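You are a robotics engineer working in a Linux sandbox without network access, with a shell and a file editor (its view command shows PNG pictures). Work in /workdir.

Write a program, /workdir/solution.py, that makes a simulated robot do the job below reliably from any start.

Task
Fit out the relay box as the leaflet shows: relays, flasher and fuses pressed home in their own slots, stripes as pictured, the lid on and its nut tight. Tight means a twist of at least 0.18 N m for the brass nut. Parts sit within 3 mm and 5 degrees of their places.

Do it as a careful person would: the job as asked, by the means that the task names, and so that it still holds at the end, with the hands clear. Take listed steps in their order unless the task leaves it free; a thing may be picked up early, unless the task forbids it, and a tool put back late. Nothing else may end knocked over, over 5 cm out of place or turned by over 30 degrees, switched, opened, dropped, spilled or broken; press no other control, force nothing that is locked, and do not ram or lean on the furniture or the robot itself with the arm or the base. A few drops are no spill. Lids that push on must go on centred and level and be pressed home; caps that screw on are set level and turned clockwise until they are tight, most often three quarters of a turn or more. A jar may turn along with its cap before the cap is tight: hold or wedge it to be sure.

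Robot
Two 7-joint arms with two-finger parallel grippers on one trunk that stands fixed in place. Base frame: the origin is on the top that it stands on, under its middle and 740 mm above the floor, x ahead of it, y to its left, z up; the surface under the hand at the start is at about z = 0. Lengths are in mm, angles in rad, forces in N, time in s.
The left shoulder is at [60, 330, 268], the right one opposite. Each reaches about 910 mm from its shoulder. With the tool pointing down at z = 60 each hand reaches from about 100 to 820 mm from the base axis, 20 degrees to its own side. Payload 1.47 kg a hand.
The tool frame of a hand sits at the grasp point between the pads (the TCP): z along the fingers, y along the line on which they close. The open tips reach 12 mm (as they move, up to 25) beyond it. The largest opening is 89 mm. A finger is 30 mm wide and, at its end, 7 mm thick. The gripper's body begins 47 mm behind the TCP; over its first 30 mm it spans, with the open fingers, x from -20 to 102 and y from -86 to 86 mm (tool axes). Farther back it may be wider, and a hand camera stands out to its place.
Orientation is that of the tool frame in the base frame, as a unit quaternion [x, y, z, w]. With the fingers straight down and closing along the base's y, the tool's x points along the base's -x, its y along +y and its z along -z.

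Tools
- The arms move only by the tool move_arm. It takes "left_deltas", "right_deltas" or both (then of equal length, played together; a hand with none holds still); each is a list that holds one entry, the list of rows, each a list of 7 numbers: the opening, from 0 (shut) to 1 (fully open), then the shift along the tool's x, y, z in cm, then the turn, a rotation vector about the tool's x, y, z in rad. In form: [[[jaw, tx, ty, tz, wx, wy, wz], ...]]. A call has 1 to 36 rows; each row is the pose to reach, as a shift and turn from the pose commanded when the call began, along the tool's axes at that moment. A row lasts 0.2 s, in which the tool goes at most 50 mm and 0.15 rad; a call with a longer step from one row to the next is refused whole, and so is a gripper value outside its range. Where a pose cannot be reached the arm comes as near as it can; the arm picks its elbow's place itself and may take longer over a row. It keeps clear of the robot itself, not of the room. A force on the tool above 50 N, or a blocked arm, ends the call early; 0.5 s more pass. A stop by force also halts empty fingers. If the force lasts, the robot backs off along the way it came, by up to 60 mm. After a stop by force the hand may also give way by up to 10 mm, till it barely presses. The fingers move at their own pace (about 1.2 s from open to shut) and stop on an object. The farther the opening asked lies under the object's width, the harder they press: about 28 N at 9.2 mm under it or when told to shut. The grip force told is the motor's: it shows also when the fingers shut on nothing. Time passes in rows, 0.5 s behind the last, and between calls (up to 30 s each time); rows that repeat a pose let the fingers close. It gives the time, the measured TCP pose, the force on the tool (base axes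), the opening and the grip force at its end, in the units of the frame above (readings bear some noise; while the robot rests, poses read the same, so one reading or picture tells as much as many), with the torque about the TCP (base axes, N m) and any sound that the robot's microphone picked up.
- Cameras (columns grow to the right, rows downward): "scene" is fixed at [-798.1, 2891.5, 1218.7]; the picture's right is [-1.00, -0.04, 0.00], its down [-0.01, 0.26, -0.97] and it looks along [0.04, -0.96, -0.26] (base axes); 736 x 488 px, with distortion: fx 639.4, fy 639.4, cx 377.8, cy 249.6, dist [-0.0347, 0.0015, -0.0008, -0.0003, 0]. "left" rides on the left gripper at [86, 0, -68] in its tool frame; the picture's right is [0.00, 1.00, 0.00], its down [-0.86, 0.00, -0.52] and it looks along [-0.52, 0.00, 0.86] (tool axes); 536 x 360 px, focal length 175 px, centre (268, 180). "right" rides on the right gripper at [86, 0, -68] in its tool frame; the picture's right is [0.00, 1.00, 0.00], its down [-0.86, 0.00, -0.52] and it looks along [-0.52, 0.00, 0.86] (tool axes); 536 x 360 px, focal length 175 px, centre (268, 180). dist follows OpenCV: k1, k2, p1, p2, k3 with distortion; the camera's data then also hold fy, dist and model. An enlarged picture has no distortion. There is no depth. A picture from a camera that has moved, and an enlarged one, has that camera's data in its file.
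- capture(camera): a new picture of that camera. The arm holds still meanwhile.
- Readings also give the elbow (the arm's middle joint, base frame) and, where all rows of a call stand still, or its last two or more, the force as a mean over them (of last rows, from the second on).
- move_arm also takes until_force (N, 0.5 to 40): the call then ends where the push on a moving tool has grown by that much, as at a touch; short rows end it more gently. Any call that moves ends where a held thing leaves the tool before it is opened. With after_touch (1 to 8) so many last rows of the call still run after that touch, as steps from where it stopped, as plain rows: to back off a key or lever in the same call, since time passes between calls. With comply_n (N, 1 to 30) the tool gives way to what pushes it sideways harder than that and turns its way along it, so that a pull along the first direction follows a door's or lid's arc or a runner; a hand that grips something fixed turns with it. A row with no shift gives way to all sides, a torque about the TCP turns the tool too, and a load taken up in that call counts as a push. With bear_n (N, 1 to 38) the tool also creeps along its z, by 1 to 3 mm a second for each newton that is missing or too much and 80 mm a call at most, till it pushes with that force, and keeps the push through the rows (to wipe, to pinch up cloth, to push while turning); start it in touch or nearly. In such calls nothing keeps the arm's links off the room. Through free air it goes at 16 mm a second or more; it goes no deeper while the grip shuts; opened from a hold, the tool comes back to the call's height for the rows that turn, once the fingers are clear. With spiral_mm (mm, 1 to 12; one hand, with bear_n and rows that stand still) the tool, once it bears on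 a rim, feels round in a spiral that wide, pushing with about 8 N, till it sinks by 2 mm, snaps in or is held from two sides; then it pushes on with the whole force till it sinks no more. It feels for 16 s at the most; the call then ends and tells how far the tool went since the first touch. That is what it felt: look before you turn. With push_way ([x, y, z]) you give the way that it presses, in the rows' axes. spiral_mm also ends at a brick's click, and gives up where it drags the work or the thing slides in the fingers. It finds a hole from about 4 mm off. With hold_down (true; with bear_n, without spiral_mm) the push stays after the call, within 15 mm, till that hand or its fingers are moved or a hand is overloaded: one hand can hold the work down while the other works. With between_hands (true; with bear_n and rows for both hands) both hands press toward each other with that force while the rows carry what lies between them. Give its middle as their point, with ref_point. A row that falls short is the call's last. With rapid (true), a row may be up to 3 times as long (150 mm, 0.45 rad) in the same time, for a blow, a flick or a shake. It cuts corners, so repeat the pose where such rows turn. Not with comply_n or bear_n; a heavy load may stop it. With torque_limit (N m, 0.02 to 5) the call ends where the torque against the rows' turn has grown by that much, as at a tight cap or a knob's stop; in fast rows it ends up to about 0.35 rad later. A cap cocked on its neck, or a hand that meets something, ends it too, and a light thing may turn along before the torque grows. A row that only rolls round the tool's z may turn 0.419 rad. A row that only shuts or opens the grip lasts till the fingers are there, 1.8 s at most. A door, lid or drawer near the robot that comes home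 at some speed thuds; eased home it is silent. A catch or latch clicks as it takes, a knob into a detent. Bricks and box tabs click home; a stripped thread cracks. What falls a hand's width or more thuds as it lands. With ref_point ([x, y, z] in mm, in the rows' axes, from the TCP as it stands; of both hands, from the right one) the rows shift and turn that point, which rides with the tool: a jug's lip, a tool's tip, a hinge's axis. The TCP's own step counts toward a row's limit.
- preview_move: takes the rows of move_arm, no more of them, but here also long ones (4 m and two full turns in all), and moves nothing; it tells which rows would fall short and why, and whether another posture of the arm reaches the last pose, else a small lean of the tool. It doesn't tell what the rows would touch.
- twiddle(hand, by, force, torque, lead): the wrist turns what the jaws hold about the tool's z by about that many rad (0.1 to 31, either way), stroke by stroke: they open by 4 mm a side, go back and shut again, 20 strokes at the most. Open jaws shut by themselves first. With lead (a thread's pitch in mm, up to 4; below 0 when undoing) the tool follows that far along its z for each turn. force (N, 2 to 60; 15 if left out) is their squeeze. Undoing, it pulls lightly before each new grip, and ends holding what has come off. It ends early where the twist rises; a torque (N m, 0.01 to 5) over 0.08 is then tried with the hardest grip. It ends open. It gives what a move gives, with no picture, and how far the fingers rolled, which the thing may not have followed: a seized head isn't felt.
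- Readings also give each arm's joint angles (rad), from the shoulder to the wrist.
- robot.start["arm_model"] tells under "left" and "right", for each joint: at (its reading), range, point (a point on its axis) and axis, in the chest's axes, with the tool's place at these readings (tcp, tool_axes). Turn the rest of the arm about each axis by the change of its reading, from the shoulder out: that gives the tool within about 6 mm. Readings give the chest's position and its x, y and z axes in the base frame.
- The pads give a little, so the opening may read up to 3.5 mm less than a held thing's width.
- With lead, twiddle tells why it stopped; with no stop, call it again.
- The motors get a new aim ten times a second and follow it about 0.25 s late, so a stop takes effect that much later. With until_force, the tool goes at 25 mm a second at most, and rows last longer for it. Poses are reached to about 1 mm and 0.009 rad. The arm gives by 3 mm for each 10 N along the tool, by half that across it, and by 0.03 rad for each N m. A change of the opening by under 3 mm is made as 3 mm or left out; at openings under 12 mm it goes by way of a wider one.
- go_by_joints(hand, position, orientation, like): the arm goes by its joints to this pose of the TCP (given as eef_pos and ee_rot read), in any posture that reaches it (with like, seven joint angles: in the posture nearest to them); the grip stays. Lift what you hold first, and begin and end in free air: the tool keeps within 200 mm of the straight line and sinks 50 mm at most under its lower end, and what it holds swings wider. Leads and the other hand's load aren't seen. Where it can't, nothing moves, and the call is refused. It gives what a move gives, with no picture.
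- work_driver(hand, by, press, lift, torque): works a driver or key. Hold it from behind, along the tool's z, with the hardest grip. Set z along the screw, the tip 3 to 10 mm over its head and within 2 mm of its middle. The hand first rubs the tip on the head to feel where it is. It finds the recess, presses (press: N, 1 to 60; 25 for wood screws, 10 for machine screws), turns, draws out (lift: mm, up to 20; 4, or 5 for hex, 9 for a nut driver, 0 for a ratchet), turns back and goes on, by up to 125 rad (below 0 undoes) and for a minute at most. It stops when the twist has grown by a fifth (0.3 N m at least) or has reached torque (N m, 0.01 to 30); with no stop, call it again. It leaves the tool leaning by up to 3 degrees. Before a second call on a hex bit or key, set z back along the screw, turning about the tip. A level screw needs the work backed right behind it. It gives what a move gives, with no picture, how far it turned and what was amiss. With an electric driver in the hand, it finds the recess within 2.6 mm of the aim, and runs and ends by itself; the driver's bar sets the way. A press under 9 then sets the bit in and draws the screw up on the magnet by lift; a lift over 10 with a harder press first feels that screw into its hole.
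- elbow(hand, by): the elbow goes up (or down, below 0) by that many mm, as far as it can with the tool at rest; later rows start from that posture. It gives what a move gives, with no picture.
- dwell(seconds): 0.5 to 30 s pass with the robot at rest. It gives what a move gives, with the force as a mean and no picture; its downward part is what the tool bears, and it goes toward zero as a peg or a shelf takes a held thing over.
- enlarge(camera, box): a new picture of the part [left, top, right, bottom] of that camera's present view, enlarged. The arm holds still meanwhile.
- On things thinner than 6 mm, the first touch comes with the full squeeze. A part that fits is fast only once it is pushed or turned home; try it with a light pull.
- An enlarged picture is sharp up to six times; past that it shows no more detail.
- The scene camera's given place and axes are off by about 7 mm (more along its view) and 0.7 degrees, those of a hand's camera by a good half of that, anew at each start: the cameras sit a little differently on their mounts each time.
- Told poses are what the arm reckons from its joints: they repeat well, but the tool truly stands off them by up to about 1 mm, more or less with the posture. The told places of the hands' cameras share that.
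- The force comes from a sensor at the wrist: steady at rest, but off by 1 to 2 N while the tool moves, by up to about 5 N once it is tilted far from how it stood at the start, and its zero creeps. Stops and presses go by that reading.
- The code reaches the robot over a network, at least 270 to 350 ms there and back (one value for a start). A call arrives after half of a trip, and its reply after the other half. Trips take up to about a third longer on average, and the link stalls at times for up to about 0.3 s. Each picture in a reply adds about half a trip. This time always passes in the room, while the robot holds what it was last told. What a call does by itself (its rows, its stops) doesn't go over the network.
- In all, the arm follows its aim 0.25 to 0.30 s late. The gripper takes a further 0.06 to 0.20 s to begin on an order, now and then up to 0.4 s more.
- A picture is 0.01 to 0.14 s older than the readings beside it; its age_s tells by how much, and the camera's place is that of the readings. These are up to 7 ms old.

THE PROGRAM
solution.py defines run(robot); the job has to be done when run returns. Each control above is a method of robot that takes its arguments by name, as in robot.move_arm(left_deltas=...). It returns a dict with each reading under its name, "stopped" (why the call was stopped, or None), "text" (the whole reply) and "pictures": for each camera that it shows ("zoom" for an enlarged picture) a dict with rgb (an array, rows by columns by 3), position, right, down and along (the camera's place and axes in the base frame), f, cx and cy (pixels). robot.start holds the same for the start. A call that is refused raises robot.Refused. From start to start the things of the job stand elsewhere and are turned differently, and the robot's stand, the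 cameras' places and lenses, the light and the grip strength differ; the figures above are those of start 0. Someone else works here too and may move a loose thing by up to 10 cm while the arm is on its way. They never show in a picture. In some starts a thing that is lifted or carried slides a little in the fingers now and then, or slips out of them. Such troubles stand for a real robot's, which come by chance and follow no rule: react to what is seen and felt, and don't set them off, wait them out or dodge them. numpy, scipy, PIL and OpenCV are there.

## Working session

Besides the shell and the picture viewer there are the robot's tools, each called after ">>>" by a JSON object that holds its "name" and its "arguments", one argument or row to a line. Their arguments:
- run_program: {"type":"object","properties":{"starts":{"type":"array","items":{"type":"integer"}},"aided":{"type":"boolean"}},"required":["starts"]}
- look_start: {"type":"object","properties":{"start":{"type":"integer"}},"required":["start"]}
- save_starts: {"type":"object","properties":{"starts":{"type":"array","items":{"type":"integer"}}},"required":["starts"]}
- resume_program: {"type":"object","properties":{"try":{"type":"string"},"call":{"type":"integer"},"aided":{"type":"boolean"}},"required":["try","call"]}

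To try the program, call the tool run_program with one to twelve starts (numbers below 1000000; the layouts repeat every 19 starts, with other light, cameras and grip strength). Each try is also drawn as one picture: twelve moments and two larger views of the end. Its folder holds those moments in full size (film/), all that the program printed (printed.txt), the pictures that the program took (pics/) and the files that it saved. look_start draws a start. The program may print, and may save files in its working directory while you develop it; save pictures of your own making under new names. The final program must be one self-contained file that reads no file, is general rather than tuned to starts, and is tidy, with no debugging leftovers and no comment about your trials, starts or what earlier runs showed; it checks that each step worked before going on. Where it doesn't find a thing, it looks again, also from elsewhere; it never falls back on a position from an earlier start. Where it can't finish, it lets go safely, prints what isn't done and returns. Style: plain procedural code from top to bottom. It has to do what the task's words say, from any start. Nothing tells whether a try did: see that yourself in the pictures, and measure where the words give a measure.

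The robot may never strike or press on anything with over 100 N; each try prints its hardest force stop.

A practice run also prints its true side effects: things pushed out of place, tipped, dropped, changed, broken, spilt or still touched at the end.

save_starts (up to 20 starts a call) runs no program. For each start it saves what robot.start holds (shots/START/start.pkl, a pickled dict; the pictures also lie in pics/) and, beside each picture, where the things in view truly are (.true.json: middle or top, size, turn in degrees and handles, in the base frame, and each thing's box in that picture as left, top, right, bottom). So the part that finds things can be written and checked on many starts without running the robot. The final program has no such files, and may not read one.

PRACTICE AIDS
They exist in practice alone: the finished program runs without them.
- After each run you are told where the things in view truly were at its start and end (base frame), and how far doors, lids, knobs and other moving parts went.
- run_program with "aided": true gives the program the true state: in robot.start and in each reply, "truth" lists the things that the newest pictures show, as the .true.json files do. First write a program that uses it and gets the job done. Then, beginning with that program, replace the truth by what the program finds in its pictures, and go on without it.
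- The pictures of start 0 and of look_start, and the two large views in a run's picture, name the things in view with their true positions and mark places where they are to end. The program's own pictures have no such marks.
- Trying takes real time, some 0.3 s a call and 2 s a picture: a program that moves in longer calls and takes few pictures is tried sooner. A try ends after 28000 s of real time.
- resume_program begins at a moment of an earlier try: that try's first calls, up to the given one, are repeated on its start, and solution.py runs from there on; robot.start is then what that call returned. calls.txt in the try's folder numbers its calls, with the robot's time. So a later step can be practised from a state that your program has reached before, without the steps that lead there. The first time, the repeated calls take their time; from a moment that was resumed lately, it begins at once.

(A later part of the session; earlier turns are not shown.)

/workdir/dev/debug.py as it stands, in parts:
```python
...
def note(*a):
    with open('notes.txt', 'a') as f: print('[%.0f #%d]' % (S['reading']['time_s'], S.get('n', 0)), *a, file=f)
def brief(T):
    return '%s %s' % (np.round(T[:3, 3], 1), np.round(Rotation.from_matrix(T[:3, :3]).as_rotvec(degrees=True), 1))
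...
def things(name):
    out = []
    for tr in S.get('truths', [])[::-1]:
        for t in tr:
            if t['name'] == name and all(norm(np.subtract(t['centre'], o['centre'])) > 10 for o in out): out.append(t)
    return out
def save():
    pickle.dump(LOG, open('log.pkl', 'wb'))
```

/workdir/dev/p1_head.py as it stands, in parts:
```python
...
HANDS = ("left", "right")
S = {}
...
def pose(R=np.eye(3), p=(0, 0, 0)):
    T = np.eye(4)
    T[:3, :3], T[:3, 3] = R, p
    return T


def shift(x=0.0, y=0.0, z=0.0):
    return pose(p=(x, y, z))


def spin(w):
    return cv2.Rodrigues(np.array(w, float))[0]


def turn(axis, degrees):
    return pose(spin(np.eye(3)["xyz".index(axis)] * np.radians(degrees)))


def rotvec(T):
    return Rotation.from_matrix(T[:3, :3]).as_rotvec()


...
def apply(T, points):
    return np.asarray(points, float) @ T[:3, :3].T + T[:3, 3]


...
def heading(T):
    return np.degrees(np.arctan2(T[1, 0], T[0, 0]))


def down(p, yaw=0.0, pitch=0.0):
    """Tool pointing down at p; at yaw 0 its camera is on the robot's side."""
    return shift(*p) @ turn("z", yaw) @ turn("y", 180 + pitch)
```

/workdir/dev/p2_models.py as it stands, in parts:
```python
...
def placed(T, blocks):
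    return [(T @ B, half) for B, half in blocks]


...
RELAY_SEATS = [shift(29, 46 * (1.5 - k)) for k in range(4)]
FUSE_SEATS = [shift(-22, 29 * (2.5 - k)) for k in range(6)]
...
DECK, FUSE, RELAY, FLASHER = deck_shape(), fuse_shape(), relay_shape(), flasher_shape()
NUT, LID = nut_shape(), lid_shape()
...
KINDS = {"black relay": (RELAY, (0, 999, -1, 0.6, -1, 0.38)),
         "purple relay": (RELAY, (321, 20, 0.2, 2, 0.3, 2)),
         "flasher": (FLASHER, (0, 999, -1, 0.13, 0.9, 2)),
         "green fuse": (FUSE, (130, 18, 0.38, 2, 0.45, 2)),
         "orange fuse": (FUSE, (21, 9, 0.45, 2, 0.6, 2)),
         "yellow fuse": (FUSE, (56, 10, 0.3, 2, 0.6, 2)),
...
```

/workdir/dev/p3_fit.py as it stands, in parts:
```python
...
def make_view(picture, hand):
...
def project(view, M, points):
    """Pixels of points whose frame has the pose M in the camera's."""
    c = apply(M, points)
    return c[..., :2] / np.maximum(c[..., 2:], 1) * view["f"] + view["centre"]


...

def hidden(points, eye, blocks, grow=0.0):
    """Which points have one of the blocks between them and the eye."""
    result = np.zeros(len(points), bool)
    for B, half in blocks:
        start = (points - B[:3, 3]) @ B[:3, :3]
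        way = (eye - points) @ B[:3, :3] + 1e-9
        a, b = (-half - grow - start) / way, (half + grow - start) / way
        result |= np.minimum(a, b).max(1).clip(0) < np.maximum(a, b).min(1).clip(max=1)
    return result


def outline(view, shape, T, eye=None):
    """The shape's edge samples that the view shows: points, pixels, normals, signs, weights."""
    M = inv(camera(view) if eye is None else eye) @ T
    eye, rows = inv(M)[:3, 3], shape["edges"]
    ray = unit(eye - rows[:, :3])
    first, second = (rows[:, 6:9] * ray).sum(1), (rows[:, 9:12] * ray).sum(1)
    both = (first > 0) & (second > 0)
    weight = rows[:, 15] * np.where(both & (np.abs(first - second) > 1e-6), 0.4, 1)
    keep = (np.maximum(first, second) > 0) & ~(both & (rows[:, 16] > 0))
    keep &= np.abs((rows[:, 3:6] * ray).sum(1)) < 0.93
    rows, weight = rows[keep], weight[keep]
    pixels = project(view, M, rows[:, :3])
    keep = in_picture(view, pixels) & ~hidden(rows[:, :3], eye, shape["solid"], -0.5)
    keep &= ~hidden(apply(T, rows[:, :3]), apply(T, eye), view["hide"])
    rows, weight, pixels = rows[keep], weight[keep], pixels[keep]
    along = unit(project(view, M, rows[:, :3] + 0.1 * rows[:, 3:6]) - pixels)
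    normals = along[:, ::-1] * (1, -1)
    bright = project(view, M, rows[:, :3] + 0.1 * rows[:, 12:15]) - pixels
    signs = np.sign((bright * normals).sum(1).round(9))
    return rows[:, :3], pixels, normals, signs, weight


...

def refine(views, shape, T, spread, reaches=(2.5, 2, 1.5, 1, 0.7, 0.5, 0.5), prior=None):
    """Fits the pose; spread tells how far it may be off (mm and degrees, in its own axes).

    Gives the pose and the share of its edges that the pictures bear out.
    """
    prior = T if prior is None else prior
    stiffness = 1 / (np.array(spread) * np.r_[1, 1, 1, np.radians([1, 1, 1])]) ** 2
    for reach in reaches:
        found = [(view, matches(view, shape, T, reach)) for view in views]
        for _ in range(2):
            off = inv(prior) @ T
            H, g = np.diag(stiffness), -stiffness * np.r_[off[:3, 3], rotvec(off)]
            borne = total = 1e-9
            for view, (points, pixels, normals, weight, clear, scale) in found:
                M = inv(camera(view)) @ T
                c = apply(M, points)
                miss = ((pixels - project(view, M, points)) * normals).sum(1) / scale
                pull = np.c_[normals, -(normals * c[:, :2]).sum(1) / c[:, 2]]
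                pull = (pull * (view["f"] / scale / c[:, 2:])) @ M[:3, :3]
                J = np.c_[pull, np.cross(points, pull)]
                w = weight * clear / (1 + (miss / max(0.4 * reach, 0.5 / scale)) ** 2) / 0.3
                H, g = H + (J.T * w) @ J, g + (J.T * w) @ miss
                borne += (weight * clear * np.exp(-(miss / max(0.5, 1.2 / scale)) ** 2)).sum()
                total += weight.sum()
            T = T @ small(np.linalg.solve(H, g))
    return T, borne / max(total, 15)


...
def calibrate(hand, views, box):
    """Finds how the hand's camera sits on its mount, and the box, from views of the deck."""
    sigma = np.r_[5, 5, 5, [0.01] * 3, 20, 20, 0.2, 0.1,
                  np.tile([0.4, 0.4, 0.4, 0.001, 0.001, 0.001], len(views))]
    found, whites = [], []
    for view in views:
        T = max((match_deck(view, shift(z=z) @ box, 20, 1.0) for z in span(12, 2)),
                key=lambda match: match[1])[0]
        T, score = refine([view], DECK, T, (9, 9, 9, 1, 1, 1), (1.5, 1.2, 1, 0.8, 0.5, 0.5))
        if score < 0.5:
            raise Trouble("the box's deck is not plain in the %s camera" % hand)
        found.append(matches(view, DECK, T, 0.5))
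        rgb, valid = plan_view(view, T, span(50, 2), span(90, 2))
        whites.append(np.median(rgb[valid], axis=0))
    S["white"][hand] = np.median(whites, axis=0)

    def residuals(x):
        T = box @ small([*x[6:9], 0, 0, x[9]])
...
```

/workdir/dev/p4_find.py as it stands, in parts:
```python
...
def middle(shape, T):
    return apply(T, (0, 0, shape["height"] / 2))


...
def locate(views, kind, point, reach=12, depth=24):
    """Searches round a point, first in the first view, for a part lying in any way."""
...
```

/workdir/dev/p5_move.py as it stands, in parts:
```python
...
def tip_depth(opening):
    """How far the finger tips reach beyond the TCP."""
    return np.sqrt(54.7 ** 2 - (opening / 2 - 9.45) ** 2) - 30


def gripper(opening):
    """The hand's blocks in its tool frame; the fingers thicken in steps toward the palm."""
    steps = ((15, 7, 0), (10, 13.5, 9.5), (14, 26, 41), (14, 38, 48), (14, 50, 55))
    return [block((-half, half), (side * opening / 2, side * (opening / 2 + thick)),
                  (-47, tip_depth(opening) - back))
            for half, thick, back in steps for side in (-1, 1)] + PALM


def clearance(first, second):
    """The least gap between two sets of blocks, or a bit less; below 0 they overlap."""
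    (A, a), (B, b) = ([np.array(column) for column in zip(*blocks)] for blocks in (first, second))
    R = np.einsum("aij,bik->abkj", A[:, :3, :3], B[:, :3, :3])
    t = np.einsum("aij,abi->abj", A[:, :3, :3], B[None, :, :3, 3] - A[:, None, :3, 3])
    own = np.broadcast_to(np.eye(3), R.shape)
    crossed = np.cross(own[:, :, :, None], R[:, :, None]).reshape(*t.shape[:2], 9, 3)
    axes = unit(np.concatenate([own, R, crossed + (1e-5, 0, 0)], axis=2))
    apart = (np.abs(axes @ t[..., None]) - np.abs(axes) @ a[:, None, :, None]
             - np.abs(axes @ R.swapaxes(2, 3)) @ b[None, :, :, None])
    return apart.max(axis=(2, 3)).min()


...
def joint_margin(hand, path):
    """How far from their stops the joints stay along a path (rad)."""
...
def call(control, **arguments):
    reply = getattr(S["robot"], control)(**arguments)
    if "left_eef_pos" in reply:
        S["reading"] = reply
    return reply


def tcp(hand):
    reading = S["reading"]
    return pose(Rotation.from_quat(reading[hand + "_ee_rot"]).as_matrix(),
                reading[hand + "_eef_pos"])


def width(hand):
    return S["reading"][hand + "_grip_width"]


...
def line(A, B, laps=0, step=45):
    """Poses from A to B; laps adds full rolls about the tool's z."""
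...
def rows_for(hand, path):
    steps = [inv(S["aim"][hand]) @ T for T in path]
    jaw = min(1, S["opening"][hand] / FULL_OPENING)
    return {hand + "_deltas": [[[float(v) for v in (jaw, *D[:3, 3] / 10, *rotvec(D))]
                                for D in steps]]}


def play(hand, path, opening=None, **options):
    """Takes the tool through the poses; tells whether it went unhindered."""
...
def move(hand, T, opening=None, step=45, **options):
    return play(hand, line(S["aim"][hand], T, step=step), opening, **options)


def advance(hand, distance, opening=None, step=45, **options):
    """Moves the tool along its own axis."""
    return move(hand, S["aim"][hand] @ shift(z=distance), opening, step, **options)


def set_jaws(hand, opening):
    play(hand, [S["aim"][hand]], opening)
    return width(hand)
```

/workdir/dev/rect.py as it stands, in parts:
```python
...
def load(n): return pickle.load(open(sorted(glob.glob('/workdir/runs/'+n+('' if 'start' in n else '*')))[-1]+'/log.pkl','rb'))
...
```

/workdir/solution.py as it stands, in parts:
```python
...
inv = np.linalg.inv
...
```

```bash
cd /workdir && python - <<'EOF'
import re
p='dev/p3_fit.py';s=open(p).read()
old=s[s.index('def hidden('):s.index('def outline(')]
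new='''def stacked(blocks):
    return np.array([B for B, _ in blocks]), np.array([half for _, half in blocks])


def hidden(points, eye, blocks, grow=0.0):
    """Which points have one of the blocks between them and the eye."""
    if not blocks:
        return np.zeros(len(points), bool)
    B, half = stacked(blocks)
    start, half = (points - B[:, None, :3, 3]) @ B[:, :3, :3], half[:, None] + grow
    way = (eye - points) @ B[:, :3, :3] + 1e-9
    a, b = (-half - start) / way, (half - start) / way
    return (np.minimum(a, b).max(2).clip(0) < np.maximum(a, b).min(2).clip(max=1)).any(0)


'''
s=s.replace(old,new)
old=s[s.index('def refine('):s.index('    for reach in reaches:')]
new='''def refine(views, shape, T, spread, axes=np.eye(4), reaches=(2.5, 2, 1.5, 1, 0.7, 0.5, 0.5)):
    """Fits the pose; spread tells how far it may be off (mm and degrees, in the given axes).

    Gives the pose and the share of its edges that the pictures bear out.
    """
    prior, Q = T, np.kron(np.eye(2), axes[:3, :3].T @ T[:3, :3])
    stiffness = Q.T / (np.array(spread) * np.r_[1, 1, 1, np.radians([1, 1, 1])]) ** 2 @ Q
'''
s=s.replace(old,new)
s=s.replace("H, g = np.diag(stiffness), -stiffness * np.r_[off[:3, 3], rotvec(off)]","H, g = stiffness, -stiffness @ np.r_[off[:3, 3], rotvec(off)]")
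s=s.replace("(9, 9, 9, 1, 1, 1), (1.5, 1.2, 1, 0.8, 0.5, 0.5))","(9, 9, 9, 1, 1, 1),\n                          reaches=(1.5, 1.2, 1, 0.8, 0.5, 0.5))")
open(p,'w').write(s)
p='dev/p5_move.py';s=open(p).read()
s=s.replace("(A, a), (B, b) = ([np.array(column) for column in zip(*blocks)] for blocks in (first, second))","(A, a), (B, b) = stacked(first), stacked(second)")
open(p,'w').write(s)
EOF
cat > dev/e3.py <<'EOF'

def begin(robot):
    S.update(robot=robot, reading=robot.start, arms=robot.start.get('arm_model') or pickle.load(open('/workdir/shots/0/start.pkl','rb'))['arm_model'], white={}, mount_error={h: np.eye(4) for h in HANDS}, boxes={})
    S['aim'] = {h: tcp(h) for h in HANDS}; S['opening'] = {h: width(h) for h in HANDS}
    S['lens'] = {h: make_view(robot.start['pictures'][h], h) for h in HANDS}
    S['mount'] = {h: inv(tcp(h)) @ S['lens'][h]['told'] for h in HANDS}
    S['truths'] = [robot.start.get('truth') or []]
def look(hand, point, half):
    lens = S['lens'][hand]
    M = inv(tcp(hand) @ S['mount'][hand] @ S['mount_error'][hand])
    whole = np.array(lens['rgb'].shape[1::-1])
    size = whole * np.clip(lens['f'] * half / apply(M, point)[2] / whole[1], 1 / 12, 1 / 2)
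    centre = np.clip(project(lens, M, point), size, whole - size)
    box = [int(round(v)) for v in (*centre - size, *centre + size)]
    view = make_view(call('enlarge', camera=hand, box=box)['pictures']['zoom'], hand)
    view['hide'] = [b for h in HANDS for b in placed(tcp(h), gripper(width(h))[:-4])]
    return view
def travel(hand, T, opening=None):
    best = max((line(S['aim'][hand], T, laps) for laps in (0, 1, -1)), key=lambda P: min(0.15, joint_margin(hand, P)) - 1e-4 * len(P))
    m = joint_margin(hand, best)
    if m < .1: note('margin', m)
    return play(hand, best, opening)
def hold(shape, yaw, depth, w, u=0):
    return shift(z=shape['height'] - depth + tip_depth(w)) @ down((0, 0, 0), yaw) @ shift(u)
def closeup(hand, kind, c, yaw, z=165):
    c = np.array(c, float); V = []
    for dx in (-75, 10):
        travel(hand, down([c[0], c[1], z], yaw) @ shift(dx), 60); V.append(look(hand, c, 55 if kind != 'lid' else 75))
    p = locate(V, kind, c); note('located', kind, brief(p['T']), middle(KINDS[kind][0], p['T']), 'hint', c, p['score'], p['paint'])
    return p, V
def level(p, V, z):
    shape = KINDS[p['kind']][0]; T = p['T'].copy()
    k = np.abs(T[2, :3]).argmax(); a = T[:3, k] * np.sign(T[2, k])
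    T[:3, :3] = spin(np.cross(a, (0, 0, 1))) @ T[:3, :3]; T[2, 3] = z
    p['T'], sc = refine(V, shape, T, (3, 3, .01, .01, .01, 5)); note('level', brief(p['T']), sc)
def inhand(hand, shape, G):
    T = tcp(hand) @ inv(G); v = look(hand, middle(shape, T) - T[:3, 2] * 5, 35 if shape is not LID else 60)
    T2, sc = refine([v], shape, T, (3, .7, 1.5, .5, 6, .5), tcp(hand))
    D = inv(tcp(hand)) @ T2 @ G
    note('inhand', brief(D), 'mid shift', apply(inv(tcp(hand)), middle(shape, T2)) - apply(inv(tcp(hand)), middle(shape, T)), sc)
    return inv(T2) @ tcp(hand)
def deck(hand, point, extra):
    v = look(hand, point, 65); v['hide'] += extra
    B, sc = refine([v], DECK, S['boxes'][hand], (2, 2, .5, .1, .1, .5))
    note('deck', brief(inv(S['boxes'][hand]) @ B), sc)
    return B
def seat_part(hand, shape, G, seat, w, style):
    B = S['boxes'][hand]
    travel(hand, B @ seat @ shift(z=110) @ G)
    move(hand, B @ seat @ shift(z=shape['pins'] + 8) @ G)
    G = inhand(hand, shape, G)
    B = deck(hand, (B @ seat)[:3, 3], placed(tcp(hand) @ inv(G), shape['blocks']) + S.get('seated', []))
    move(hand, B @ seat @ shift(z=shape['pins'] + 2) @ G)
    look(hand, (B @ seat)[:3, 3], 30)
    h = lambda: note('   height', (inv(B @ seat) @ tcp(hand) @ inv(G))[:3, 3])
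    if style == 0:
        for k in range(9):
            ok = advance(hand, 2.5); h()
            if not ok or S['reading'][hand + '_force'][2] > 36: break
    elif style == 1:
        for F in (8, 30):
            advance(hand, shape['pins'] + 12, step=3, until_force=F); h()
    else:
        play(hand, [S['aim'][hand]] * 10, bear_n=35); h()
    look(hand, (B @ seat)[:3, 3], 30)
    set_jaws(hand, w + 6); advance(hand, -40)
    S['seated'] = S.get('seated', []) + placed(B @ seat, shape['solid'])
    v = look(hand, (B @ seat)[:3, 3], 45); T, sc = refine([v], shape, B @ seat, (.3, .3, 4, 1, 1, 1)); note('after', brief(inv(B @ seat) @ T), sc)
    set_jaws(hand, 0)
    move(hand, B @ seat @ hold(shape, heading(G) + 180, -12, 0))
    top = lambda: note('   top', (inv(B @ seat) @ tcp(hand) @ shift(z=tip_depth(0)))[:3, 3] - [0, 0, shape['height']])
    advance(hand, 20, step=3, until_force=5); top()
    advance(hand, 20, step=2, until_force=35); top()
    advance(hand, -45)
    v = look(hand, (B @ seat)[:3, 3], 45); T, sc = refine([v], shape, B @ seat, (.3, .3, 4, 1, 1, 1)); note('after', brief(inv(B @ seat) @ T), sc)
    advance(hand, -70)
def take(hand, T, G, w, gap=5):
    travel(hand, T @ G @ shift(z=-100), w + 2 * gap); advance(hand, 70)
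    move(hand, T @ G, step=5, until_force=8); set_jaws(hand, 0)
    advance(hand, -30, step=10); advance(hand, -90)
def park(hand):
    travel(hand, down([330, 330 * (1 if hand == 'left' else -1), 300], 45 * (1 if hand == 'left' else -1)))
def run(robot):
    begin(robot)
    try:
        role = {347: 'relays', 344: 'fuses', 335: 'lid'}[round(tcp('left')[0, 3])]
        travel('left', down([380, 260, 380], 20, 15)); travel('right', down([380, -260, 380], -20, 15))
        call('capture', camera='left'); call('capture', camera='right')
        box = shift(*things('relay box')[0]['centre'][:2], 58); c = box[:3, 3]
        for hand, s in (('right', -1), ('left', 1)):
            if role == 'relays' and hand == 'right' or role == 'lid' and hand == 'left': continue
            V = [look(hand, c, 110)]
            for yaw, pitch, d in ((160, 10, (-50, 0, 170)), (80, 0, (0, 40 * s, 190)), (0, 0, (20, 0, 150))):
                travel(hand, down(c + d, s * yaw, pitch)); V.append(look(hand, c, 90))
            S['box'] = S['boxes'][hand] = calibrate(hand, V, box); note('box', brief(S['box']))
            park(hand)
        if role == 'relays':
            for T in (down([300, 200, 100], 0), down([150, 300, 100], 0), down([300, 200, 100], -80), down([330, -260, 380], 0), down([1300, 0, 100], 0)):
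                call('preview_move', **rows_for('left', [T]))
            for k, (y, kind, style, yaw) in enumerate(((325, 'black relay', 0, 90), (157, 'black relay', 1, 0), (269, 'purple relay', 2, 90), (213, 'flasher', 0, 0))):
                shape = KINDS[kind][0]
                p, V = closeup('left', kind, c + (15, y, -15), 40); level(p, V, 30)
                G = hold(shape, yaw, 12, 28); take('left', p['T'], G, 2 * shape['half'][0])
                seat_part('left', shape, G, RELAY_SEATS[k], 2 * shape['half'][0], style)
        if role == 'fuses':
            for k, (kind, xy, style) in enumerate((('orange fuse', (-50, 346), 0), ('red fuse', (-63, 257), 1), ('green fuse', (-95, 42), 2))):
                p, V = closeup('left', kind, c + (*xy, -41), 90); level(p, V, 16.45)
                T = p['T'] if p['T'][2, 1] > 0 else p['T'] @ turn('z', 180)
                G = pose(np.array([(0, 0, 1), (-1, 0, 0), (0, -1, 0)]).T, (0, tip_depth(29) - 4.45 + 1.3, -8))
                if k == 2: G = G @ turn('z', 180) if (T @ G)[0, 0] > 0 else G
                take('left', T, G, 29.2, 4)
                G = inhand('left', FUSE, G)
                H = hold(FUSE, 0, 11, 9, 4.5 * (k == 2))
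                TT = shift(c[0] - 110, c[1], 150) @ turn('x', 45) @ down((0, 0, 0), 0); F = TT @ inv(H)
                if (F @ G)[1, 2] > 0: G = turn('z', 180) @ G
                travel('left', shift(0, 0, 80) @ F @ G); move('left', F @ G)
                G = inhand('left', FUSE, G); F = tcp('left') @ inv(G)
                travel('right', F @ H @ shift(z=-90), 24); advance('right', 55)
                v = look('right', middle(FUSE, F), 35); F2, sc = refine([v], FUSE, F, (1.5, 1.5, 1.5, 1, 2, 1), F); note('taker sees', brief(inv(F) @ F2), sc)
                move('right', F2 @ H, step=5, until_force=5); look('left', middle(FUSE, F), 35)
                set_jaws('right', 0); look('left', middle(FUSE, F), 35)
                set_jaws('left', 45); advance('left', -50)
                v = look('left', middle(FUSE, F), 35); F3, sc = refine([v], FUSE, tcp('right') @ inv(H), (1.5, 1.5, 1.5, 1, 4, 1), F); note('giver sees', brief(inv(tcp('right') @ inv(H)) @ F3), sc)
                inhand('right', FUSE, H)
                advance('left', -60); park('left')
                advance('right', -60)
                seat_part('right', FUSE, H, FUSE_SEATS[(1, 5, 3)[k]], 9, style); park('right')
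        if role == 'lid':
            hand = 'right'
            p, V = closeup(hand, 'lid', (*things('clear lid')[0]['centre'][:2], 69), -40, 220); level(p, V, 64)
            T = p['T'] if p['T'][1, 1] * 0 + p['T'][0, 0] + .3 * p['T'][1, 0] > 0 else p['T'] @ turn('z', 180)
            G = hold(LID, -90, 8.5, 40); take(hand, T, G, 40)
            G = inhand(hand, LID, G); B = S['boxes'][hand]
            travel(hand, B @ shift(z=135) @ G); G = inhand(hand, LID, G); deck(hand, c, placed(tcp(hand) @ inv(G), LID['solid']))
            move(hand, B @ shift(z=76) @ G); G = inhand(hand, LID, G); look(hand, c + (0, 0, 60), 30)
            move(hand, B @ shift(z=74) @ G)
            for F in (6, 10, 20):
                advance(hand, 40, step=3, until_force=F); note('   lid at', brief(inv(B) @ tcp(hand) @ inv(G))); look(hand, c + (0, 0, 60), 40)
            set_jaws(hand, 55); advance(hand, -80); look(hand, c + (0, 0, 50), 90)
            n = np.array(things('brass nut')[0]['centre'], float)
            travel(hand, down(n + (0, 0, 200), -90)); travel(hand, down(n + (0, -60, 100), 0) @ turn('z', 90) @ turn('y', 30))
            for z in (120, 70):
                travel(hand, shift(*n) @ shift(-10, 0, z - 50) @ turn('x', 75) @ down((0, 0, 80), 180)); look(hand, n, 22)
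            travel(hand, down(n + (0, 0, 200), -90))
            p, V = closeup(hand, 'nut', n, -90); level(p, V, 12)
            G = hold(NUT, -90, 8, 27); take(hand, shift(*p['T'][:3, 3]), G, 27); look(hand, tcp(hand)[:3, 3] - (0, 0, 24), 22)
            travel(hand, B @ shift(z=90) @ G); move(hand, B @ shift(z=72) @ G); look(hand, c + (0, 0, 70), 25)
            advance(hand, 25, step=2, until_force=4); note('   nut at', brief(inv(B) @ tcp(hand) @ inv(G))); look(hand, c + (0, 0, 70), 25)
            for k in range(4):
                r = call('twiddle', hand=hand, by=20, force=20, torque=.25, lead=1.0); S['aim'][hand] = tcp(hand); S['opening'][hand] = width(hand)
                note('   nut at', brief(inv(B) @ tcp(hand) @ inv(G))); look(hand, c + (0, 0, 70), 25)
                if r['stopped']: break
            advance(hand, -60); look(hand, c + (0, 0, 60), 30)
    except Exception:
        note(traceback.format_exc()); print(traceback.format_exc()[-600:])
    finally:
        save()
EOF
cat dev/p1_head.py dev/p2_models.py dev/p3_fit.py dev/p4_find.py dev/p5_move.py dev/debug.py dev/e3.py > solution.py && python -c "import solution" && echo ok
```

```text
ok
```

>>> {"name": "run_program", "arguments": {
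  "starts": [0,14,13],
  "aided": true
}}

```text
start 0: the program ran to its end; ended at 195 s after 146 calls; force stops 0; side effects: none; picture: runs/007_start0/film.png
truly, at the start (base frame, mm): clear lid middle [357.0, -295.0, 43.0], turned -86.0 degrees; blade fuse middle [307.0, 266.0, 17.0], turned 77.0 degrees; blade fuse middle [314.0, 324.0, 17.0], turned 77.0 degrees; blade fuse middle [237.0, 100.0, 35.0], turned -90.0 degrees; blade fuse middle [426.0, 304.0, 17.0], turned -108.0 degrees; blade fuse middle [236.0, -12.0, 17.0], turned -70.0 degrees; blade fuse middle [300.0, 198.0, 17.0], turned -81.0 degrees; lamp relay middle [362.0, 275.0, 38.0], turned -90.0 degrees; lamp relay middle [362.0, 107.0, 38.0], turned 0.0 degrees; horn relay middle [362.0, 219.0, 38.0], turned -180.0 degrees; flasher can middle [362.0, 163.0, 41.0], turned -90.0 degrees; brass nut middle [201.0, -338.0, 20.0], turned 150.0 degrees; relay box middle [347.0, -50.0, 69.0], turned -90.0 degrees; wiring leaflet middle [580.0, -15.0, 133.0], turned -92.0 degrees; wiring board middle [312.0, -50.0, 15.0], turned -90.0 degrees; ignition coil box middle [302.0, 425.0, 28.0], turned -84.0 degrees
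truly, at the end (base frame, mm): clear lid middle [357.0, -295.0, 43.0], turned -86.0 degrees; blade fuse middle [307.0, 266.0, 17.0], turned 77.0 degrees; blade fuse middle [315.0, 323.0, 17.0], turned 77.0 degrees; blade fuse middle [237.0, 100.0, 35.0], turned -90.0 degrees; blade fuse middle [426.0, 304.0, 17.0], turned -108.0 degrees; blade fuse middle [236.0, -13.0, 17.0], turned -71.0 degrees; blade fuse middle [300.0, 198.0, 17.0], turned -82.0 degrees; lamp relay middle [377.0, 19.0, 66.0], turned -90.0 degrees; lamp relay middle [376.0, -27.0, 66.0], turned -90.0 degrees; horn relay middle [377.0, -74.0, 66.0], turned -90.0 degrees; flasher can middle [376.0, -119.0, 69.0], turned -90.0 degrees; brass nut middle [201.0, -338.0, 20.0], turned 150.0 degrees; relay box middle [347.0, -50.0, 69.0], turned -90.0 degrees; wiring board middle [312.0, -50.0, 15.0], turned -90.0 degrees; wiring leaflet middle [580.0, -15.0, 133.0], turned -92.0 degrees; red tape gun middle [315.0, -525.0, 29.0], turned 0.0 degrees

start 14: the program ran to its end; ended at 314 s after 184 calls; force stops 0; side effects: none; picture: runs/007_start14/film.png
truly, at the start (base frame, mm): clear lid middle [357.0, -295.0, 43.0], turned -86.0 degrees; blade fuse middle [252.0, -8.0, 17.0], turned -54.0 degrees; blade fuse middle [297.0, 296.0, 17.0], turned 58.0 degrees; blade fuse middle [237.0, 100.0, 35.0], turned -90.0 degrees; blade fuse middle [241.0, -60.0, 17.0], turned -148.0 degrees; blade fuse middle [245.0, -125.0, 17.0], turned 4.0 degrees; blade fuse middle [284.0, 207.0, 17.0], turned 37.0 degrees; lamp relay middle [362.0, 275.0, 38.0], turned -90.0 degrees; lamp relay middle [362.0, 107.0, 38.0], turned 0.0 degrees; horn relay middle [362.0, 219.0, 38.0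], turned -180.0 degrees; flasher can middle [362.0, 163.0, 41.0], turned -90.0 degrees; brass nut middle [190.0, -338.0, 20.0], turned -119.0 degrees; relay box middle [347.0, -50.0, 69.0], turned -90.0 degrees; wiring leaflet middle [573.0, -40.0, 133.0], turned -88.0 degrees; wiring board middle [312.0, -50.0, 15.0], turned -90.0 degrees; ignition coil box middle [302.0, 425.0, 28.0], turned -84.0 degrees
truly, at the end (base frame, mm): clear lid middle [357.0, -295.0, 43.0], turned -86.0 degrees; blade fuse middle [249.0, -8.0, 17.0], turned 0.0 degrees; blade fuse middle [326.0, -6.0, 67.0], turned 90.0 degrees; blade fuse middle [237.0, 100.0, 35.0], turned -90.0 degrees; blade fuse middle [241.0, -60.0, 17.0], turned -149.0 degrees; blade fuse middle [245.0, -125.0, 17.0], turned 4.0 degrees; blade fuse middle [288.0, 205.0, 17.0], turned 3.0 degrees; lamp relay middle [362.0, 275.0, 38.0], turned -90.0 degrees; lamp relay middle [362.0, 107.0, 38.0], turned 0.0 degrees; horn relay middle [362.0, 219.0, 38.0], turned -180.0 degrees; flasher can middle [362.0, 163.0, 41.0], turned -90.0 degrees; brass nut middle [190.0, -338.0, 20.0], turned -119.0 degrees; ignition coil box middle [302.0, 425.0, 28.0], turned -84.0 degrees; brake cylinder middle [202.0, 420.0, 23.0], turned -102.0 degrees; red tape gun middle [315.0, -525.0, 29.0], turned 0.0 degrees; relay box middle [347.0, -50.0, 69.0], turned -90.0 degrees

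start 13: the program ran to its end; ended at 242 s after 70 calls; force stops 0; side effects: none; picture: runs/007_start13/film.png
truly, at the start (base frame, mm): clear lid middle [361.0, -322.0, 43.0], turned -82.0 degrees; blade fuse middle [433.0, 261.0, 17.0], turned -41.0 degrees; blade fuse middle [432.0, 305.0, 17.0], turned 59.0 degrees; blade fuse middle [249.0, -54.0, 17.0], turned -170.0 degrees; blade fuse middle [267.0, 324.0, 15.0], turned 90.0 degrees; blade fuse middle [285.0, 215.0, 17.0], turned -104.0 degrees; blade fuse middle [315.0, 311.0, 17.0], turned 58.0 degrees; lamp relay middle [362.0, 275.0, 38.0], turned -90.0 degrees; lamp relay middle [362.0, 107.0, 38.0], turned 0.0 degrees; horn relay middle [362.0, 219.0, 38.0], turned -180.0 degrees; flasher can middle [362.0, 163.0, 41.0], turned -90.0 degrees; brass nut middle [215.0, -98.0, 20.0], turned 95.0 degrees; relay box middle [347.0, -50.0, 69.0], turned -90.0 degrees; wiring leaflet middle [573.0, -67.0, 133.0], turned -89.0 degrees; wiring board middle [312.0, -50.0, 15.0], turned -90.0 degrees; ignition coil box middle [302.0, 425.0, 28.0], turned -84.0 degrees
truly, at the end (base frame, mm): clear lid middle [348.0, -49.0, 80.0], turned -90.0 degrees; blade fuse middle [433.0, 261.0, 17.0], turned -40.0 degrees; blade fuse middle [432.0, 305.0, 17.0], turned 60.0 degrees; blade fuse middle [249.0, -54.0, 17.0], turned -176.0 degrees; blade fuse middle [267.0, 325.0, 14.0], turned 90.0 degrees; blade fuse middle [285.0, 215.0, 17.0], turned -105.0 degrees; blade fuse middle [315.0, 311.0, 17.0], turned 59.0 degrees; lamp relay middle [362.0, 275.0, 38.0], turned -90.0 degrees; lamp relay middle [362.0, 107.0, 38.0], turned 0.0 degrees; horn relay middle [362.0, 219.0,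 38.0], turned 180.0 degrees; flasher can middle [362.0, 163.0, 41.0], turned -90.0 degrees; brass nut middle [347.0, -50.0, 118.0], turned 79.0 degrees; relay box middle [347.0, -50.0, 69.0], turned -90.0 degrees; wiring board middle [312.0, -50.0, 15.0], turned -90.0 degrees; wiring leaflet middle [573.0, -67.0, 133.0], turned -89.0 degrees; ignition coil box middle [302.0, 425.0, 28.0], turned -84.0 degrees
```

```bash
cd /workdir && sed -n '14,100p' runs/007_start0/notes.txt | cut -c1-330
```

```text
[20 #13] preview left {'stopped': None, 'every row is in reach': '', 'truth': [{'name': 'clear lid', 'centre': [357.0, -295.0, 43.0], 'size': [198.0, 118.0, 62.0], 'yaw': -86.0, 'tilt': 0, 'foot_top_z': [12.0, 74.0]}, {'name': 'blade fuse', 'centre': [307.0, 266.0, 17.0], 'size': [9.0, 29.0, 34.0], 'yaw': 77.0, 'tilt': 90, 'foot
[20 #14] preview left {'stopped': None, 'truth': [{'name': 'clear lid', 'centre': [357.0, -295.0, 43.0], 'size': [198.0, 118.0, 62.0], 'yaw': -86.0, 'tilt': 0, 'foot_top_z': [12.0, 74.0]}, {'name': 'blade fuse', 'centre': [307.0, 266.0, 17.0], 'size': [9.0, 29.0, 34.0], 'yaw': 77.0, 'tilt': 90, 'foot_top_z': [12.0, 21.0]}, {'nam
[20 #15] preview left {'stopped': None, 'every row is in reach': '', 'truth': [{'name': 'clear lid', 'centre': [357.0, -295.0, 43.0], 'size': [198.0, 118.0, 62.0], 'yaw': -86.0, 'tilt': 0, 'foot_top_z': [12.0, 74.0]}, {'name': 'blade fuse', 'centre': [307.0, 266.0, 17.0], 'size': [9.0, 29.0, 34.0], 'yaw': 77.0, 'tilt': 90, 'foot
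[20 #16] preview left {'stopped': None, 'truth': [{'name': 'clear lid', 'centre': [357.0, -295.0, 43.0], 'size': [198.0, 118.0, 62.0], 'yaw': -86.0, 'tilt': 0, 'foot_top_z': [12.0, 74.0]}, {'name': 'blade fuse', 'centre': [307.0, 266.0, 17.0], 'size': [9.0, 29.0, 34.0], 'yaw': 77.0, 'tilt': 90, 'foot_top_z': [12.0, 21.0]}, {'nam
[20 #17] preview left {'stopped': None, 'truth': [{'name': 'clear lid', 'centre': [357.0, -295.0, 43.0], 'size': [198.0, 118.0, 62.0], 'yaw': -86.0, 'tilt': 0, 'foot_top_z': [12.0, 74.0]}, {'name': 'blade fuse', 'centre': [307.0, 266.0, 17.0], 'size': [9.0, 29.0, 34.0], 'yaw': 77.0, 'tilt': 90, 'foot_top_z': [12.0, 21.0]}, {'nam
[24 #18] mv4 l [419.3 324.1 164.4] z[-0.01  0.01 -1.  ] cam40 F [0.2, 0.0, -0.2] w 60.0 
[24 #19] pic 6 left closeup
[25 #20] mv2 l [354.  269.1 165. ] z[ 0.  0. -1.] cam40 F [-0.1, 0.0, 0.1] w 60.0 
[25 #21] pic 7 left closeup
[25 #21] located black relay [361.3 275.3  30. ] [ 0.6 -0.3  0.2] [361.22 275.12  42.96] hint [362. 275.  43.] 0.8898594669243176 0.89376664
[25 #21] level [361.2 275.   30. ] [ 0.  -0.   0.2] 0.8721549848976463
[29 #22] mv7 l [361.  275.  168.1] z[ 0.    0.01 -1.  ] cam90 F [-0.3, 0.0, 0.0] w 38.0 
[30 #23] mv2 l [361.5 275.   99.2] z[ 0.  0. -1.] cam90 F [0.0, 0.0, 0.0] w 38.0 
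[32 #24] mv7 l [361.7 275.1  68.3] z[ 0. -0. -1.] cam90 F [-0.1, 0.2, 0.1] w 38.0 {'until_force': 8}
[34 #25] mv1 l [361.7 275.   68.5] z[ 0. -0. -1.] cam90 F [-0.1, 0.0, 0.2] w 27.9 
[36 #26] mv4 l [360.9 275.1  98.7] z[ 0. -0. -1.] cam90 F [-0.3, 0.1, -0.5] w 27.9 
[37 #27] mv3 l [360.8 275.3 188.1] z[ 0. -0. -1.] cam90 F [0.0, 0.0, -0.4] w 27.9 
[39 #28] mv6 l [375.3  18.4 205.7] z[ 0.  0. -1.] cam90 F [-0.3, -0.1, -0.5] w 27.9 
[40 #29] mv3 l [374.6  20.4 115.7] z[ 0.  0. -1.] cam90 F [-0.3, 0.0, -0.5] w 27.9 
[40 #30] pic 8 left inhand
[40 #30] inhand [-1.5  1.   0.6] [0.1 2.  0.1] mid shift [-0.57  0.95  0.57] 0.892003151683771
[40 #31] pic 9 left deck
[40 #31] deck [-0.3 -0.5  0. ] [ 0. -0.  0.] 0.9780919163478866
[43 #32] mv1 l [376.   18.2 110.6] z[ 0.    0.03 -1.  ] cam90 F [0.1, 0.0, -0.3] w 27.9 
[43 #33] pic 10 left seat_part
[44 #34] mv1 l [375.9  18.5 108.6] z[ 0.    0.03 -1.  ] cam90 F [0.0, 0.2, -0.3] w 27.9 
[44 #34]    height [ 0.36  0.67 11.48]
[45 #35] mv1 l [375.6  18.4 106.3] z[ 0.    0.03 -1.  ] cam90 F [-0.1, -1.3, 0.0] w 27.9 
[45 #35]    height [0.06 0.58 9.18]
[46 #36] mv1 l [375.8  17.6 105.2] z[-0.    0.03 -1.  ] cam90 F [-1.0, -1.2, 3.1] w 27.9 
[46 #36]    height [ 0.15 -0.11  8.08]
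[47 #37] mv1 l [375.6  17.4 103.9] z[-0.    0.03 -1.  ] cam90 F [-1.9, -0.4, 6.0] w 27.9 
[47 #37]    height [-0.05 -0.31  6.78]
[48 #38] mv1 l [375.8  17.2 102.7] z[-0.    0.03 -1.  ] cam90 F [-2.7, 0.2, 8.4] w 27.9 
[48 #38]    height [ 0.15 -0.51  5.58]
[50 #39] mv1 l [375.7  17.5 102.4] z[-0.    0.04 -1.  ] cam90 F [-4.5, 1.4, 13.0] w 27.9 
[50 #39]    height [-0.   -0.16  5.29]
[50 #40] mv1 l [375.9  17.5 101.6] z[-0.    0.04 -1.  ] cam90 F [-5.4, 1.5, 16.4] w 27.9 
[50 #40]    height [ 0.2  -0.16  4.49]
[52 #41] mv1 l [375.9  17.3 100.8] z[-0.    0.04 -1.  ] cam90 F [-6.8, 3.1, 21.0] w 27.9 
[52 #41]    height [ 0.14 -0.3   3.69]
[53 #42] mv1 l [376.   17.5  97.5] z[-0.    0.04 -1.  ] cam90 F [-6.2, 2.8, 18.4] w 27.9  heard: snap
[53 #42]    height [ 0.3  -0.16  0.39]
[53 #43] pic 11 left seat_part
[55 #44] mv1 l [375.9  17.7  97.3] z[-0.    0.03 -1.  ] cam90 F [0.1, 0.2, 0.1] w 34.0 
[56 #45] mv1 l [375.4  17.7 128.3] z[-0.    0.03 -1.  ] cam90 F [0.1, -0.2, 0.0] w 34.0 
[56 #46] pic 12 left seat_part
[56 #46] after [ 0.3 -0.  -0.2] [1.1 0.7 0.1] 0.8925660944201748
[58 #47] mv1 l [375.6  17.7 128.1] z[-0.    0.03 -1.  ] cam90 F [-0.1, 0.0, 0.1] w 0.0 
[59 #48] mv1 l [375.6  18.9 120.4] z[-0.  0. -1.] cam90 F [-0.1, 0.0, -0.2] w 0.0 
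[61 #49] mv7 l [375.5  19.6 110. ] z[-0.  0. -1.] cam90 F [-0.2, 0.1, 0.8] w 0.0 {'until_force': 5} stopped in row 5 (left hand): the force on the tool changed by as much as was asked; the commanded pose now lies on the row's line, as far along as the tool got
[61 #49]    top [0.75 0.49 2.05]
[64 #50] mv11 l [376.3  19.8 109.7] z[-0.    0.01 -1.  ] cam90 F [0.1, 0.2, 0.1] w 0.0 {'until_force': 35} stopped in row 10 (left hand): the force on the tool changed by as much as was asked; the commanded pose now lies on the row's line, as far along as the tool got
[64 #50]    top [1.52 0.85 1.75]
[65 #51] mv1 l [374.5  19.7 153.8] z[ 0. -0. -1.] cam90 F [-0.2, 0.0, -0.3] w 0.0 
[65 #52] pic 13 left seat_part
[65 #52] after [0.3 0.  0.4] [ 0.3  1.2 -0.1] 0.8792597196221288
[66 #53] mv2 l [375.2  19.6 224.2] z[ 0. -0. -1.] cam90 F [-0.4, 0.3, -0.2] w 0.0 
[69 #54] mv7 l [420.1 154.9 165.2] z[-0.01 -0.   -1.  ] cam40 F [-0.1, 0.1, 0.0] w 60.0 
[69 #55] pic 14 left closeup
[70 #56] mv2 l [354.3 100.5 165.3] z[ 0.  0. -1.] cam40 F [-0.1, -0.3, -0.1] w 60.0 
[70 #57] pic 15 left closeup
[70 #57] located black relay [361.2 107.6  30.1] [ 0.5 -0.4 90.2] [361.23 107.47  43.06] hint [362. 107.  43.] 0.8770389437840602 0.87039703
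[70 #57] level [361.3 107.4  30. ] [ 0.  -0.  90.1] 0.8615528072181831
[74 #58] mv7 l [361.7 106.9 168.6] z[-0. -0. -1.] cam90 F [-0.2, 0.2, -0.3] w 38.0 
[75 #59] mv2 l [361.4 107.5  98.3] z[-0.  0. -1.] cam90 F [-0.6, -0.1, 0.1] w 38.0 
[77 #60] mv6 l [361.7 107.2  68.6] z[-0. -0. -1.] cam90 F [-0.1, -0.1, -0.2] w 38.0 {'until_force': 8}
[79 #61] mv1 l [361.9 107.2  68.6] z[-0. -0. -1.] cam90 F [0.0, 0.0, 0.2] w 27.9 
[80 #62] mv3 l [361.5 107.2  98.8] z[-0. -0. -1.] cam90 F [-0.1, -0.1, -0.3] w 27.9 
[82 #63] mv3 l [360.8 107.3 188.8] z[-0. -0. -1.] cam90 F [-0.3, 0.2, -0.3] w 27.9 
[85 #64] mv11 l [374.8 -26.8 206.3] z[ 0. -0. -1.] cam-0 F [-0.1, 0.0, -0.3] w 27.9 
[86 #65] mv3 l [375.2 -26.2 115.2] z[ 0. -0. -1.] cam0 F [-0.4, 0.4, -0.2] w 27.9 
[86 #66] pic 16 left inhand
[86 #66] inhand [-0.1  0.8  0.6] [ 0.4  0.7 -0.1] mid shift [0.16 0.67 0.56] 0.8594787486470702
[86 #67] pic 17 left deck
[86 #67] deck [ 0.2 -0.2 -0.2] [ 0. -0. -0.] 0.9534370456980326
[88 #68] mv1 l [375.5 -27.6 110.2] z[ 0.01  0.01 -1.  ] cam-0 F [-0.2, 0.2, -0.2] w 27.9 
[88 #69] pic 18 left seat_part
[91 #70] mv8 l [375.1 -27.2 103.2] z[ 0.01  0.01 -1.  ] cam-0 F [0.1, -0.3, -1.8] w 27.9 {'until_force': 8} stopped in row 5 (left hand): the force on the tool changed by as much as was asked; the commanded pose now lies on the row's line, as far along as the tool got
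[91 #70]    height [-0.08  0.2   6.27]
[93 #71] mv8 l [375.8 -27.5  96.8] z[ 0.01  0.01 -1.  ] cam-0 F [-0.6, 0.5, 0.3] w 27.9 {'until_force': 30} heard: snap stopped in row 8 (left hand): the force on the tool changed by as much as was asked; the commanded pose now lies on the row's line, as far along as the tool got
[93 #71]    height [ 0.54 -0.03 -0.13]
[93 #72] pic 19 left seat_part
[95 #73] mv1 l [375.7 -27.4  96.7] z[ 0.01  0.01 -1.  ] cam-0 F [-0.2, 0.1, 0.0] w 34.0 
[96 #74] mv1 l [374.8 -27.7 136.4] z[ 0.01  0.01 -1.  ] cam-0 F [-0.1, 0.0, 0.0] w 34.0 
[96 #75] pic 20 left seat_part
[96 #75] after [ 0.1 -0.1  0.2] [ 0.3 -0.2  0.1] 0.8699295052026564
```

```bash
cd /workdir && cat > dev/n.sh <<'EOF'
#!/bin/bash
# n.sh RUN FROM TO : compact notes
sed -n "${2:-1},${3:-9999}p" /workdir/runs/$1/notes.txt | sed -e 's/stopped in row \([0-9]*\) ([a-z]* hand): the force on the tool changed by as much as was asked; the commanded pose now lies on the row.s line, as far along as the tool got/TOUCH row\1/' -e 's/  */ /g' -e 's/\[ /[/g' -e "s/{'until_force': \([0-9.]*\)}/uf\1/" -e 's/z\[-\?0\. -\?0\. -1\.\] //' | cut -c1-${4:-260}
EOF
chmod +x dev/n.sh; grep preview runs/007_start0/notes.txt | sed -e "s/'truth': \[.*\]}\]//" | cut -c1-700; dev/n.sh 007_start0 101 | grep -v -e ' pic ' | grep -e height -e top -e after -e inhand -e deck -e heard -e bear -e located
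```

```text
[20 #13] preview left {'stopped': None, 'every row is in reach': '', , 'pictures': {}} every row is in reach
[20 #14] preview left {'stopped': None, , 'pictures': {}} left hand would fall short: row 1 (row 1: the arm would meet the robot's body; short by 101.0 mm and 0.297 rad; no clear posture reaches the last pose from here)
[20 #15] preview left {'stopped': None, 'every row is in reach': '', , 'pictures': {}} every row is in reach
[20 #16] preview left {'stopped': None, , 'pictures': {}} left hand would fall short: row 1 (row 1: the arm would meet the other arm; short by 48.0 mm and 0.07 rad; no clear posture reaches the last pose from here; it does with the tool turned by [-0.524, 0.0, 0.0] rad about the base axes)
[20 #17] preview left {'stopped': None, , 'pictures': {}} left hand would fall short: row 1 (row 1: the arm is stretched; short by 601.0 mm and 0.454 rad; no clear posture reaches the last pose from here)
[101 #78] top [0.01 0.98 1.46]
[104 #79] top [0.5 0.28 1.56]
[105 #81] after [0.1 -0.1 0.2] [0.3 -0. 0.1] 0.9271822818885689
[111 #86] located purple relay [361.2 219.3 30. ] [-0. -0.1 -90. ] [361.2 219.33 43.03] hint [362. 219. 43.] 0.8538793555753347 0.68738776
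[127 #95] inhand [-2.7 0.8 0.4] [0.2 2.3 0.1] mid shift [-1.71 0.71 0.41] 0.8937290509354974
[127 #96] deck [-0.3 -0.4 0.2] [0.1 0. 0. ] 0.8865530964003333
[133 #99] mv10 l [376.4 -76.4 96.1] z[-0. 0.04 -1. ] cam90 F [-9.9, 8.8, 29.8] w 27.9 {'bear_n': 35} heard: snap
[133 #99] height [0.69 -1.01 -0.97]
[136 #103] after [0.2 -0.2 -0.1] [0.8 1.1 -0.1] 0.8306657719052325
[141 #106] top [-0.53 0.13 3.29]
[144 #107] top [1.04 0.23 2.19]
[145 #109] after [0.4 -0.1 0.3] [0.6 1.9 -0.3] 0.9201062244198507
[151 #114] located flasher [360.9 163.1 29.4] [-0. 0.1 1.1] [360.95 163.09 45.41] hint [362. 163. 43.] 0.8008593761906557 0.86453474
[167 #123] inhand [-1.7 0.7 1.8] [-0.1 2.6 0.1] mid shift [-0.43 0.72 1.75] 0.7808930675240537
[167 #124] deck [0.2 -0.2 0. ] [0. -0. -0.] 0.9112458274327964
[171 #127] height [-1.86 1.16 9.22]
[172 #128] height [-1.76 0.37 7.61]
[174 #129] height [-1.26 0.39 4.81]
[175 #130] height [-1.36 0.19 2.31]
[176 #131] height [-1.16 0.19 0.51]
[177 #132] height [-0.95 0.18 0.31]
[178 #133] height [-0.46 0.27 0.21]
[179 #134] height [0.03 -0.03 0.12]
[180 #135] height [0.42 -0.24 -0.28]
[184 #139] after [-0.2 -0.1 0.9] [0.1 0. -0.1] 0.7747802765742741
[189 #142] top [-0.05 -0.44 2.66]
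[192 #143] mv10 l [375. -119.2 115.3] z[0. 0.01 -1. ] cam-0 F [-1.0, 1.2, 1.9] w 0.0 uf35 heard: snap TOUCH row10
[192 #143] top [-0.35 -0.39 1.36]
[193 #145] after [-0.1 -0. -0.7] [-0.3 0.3 0.1] 0.7767118662030023
```

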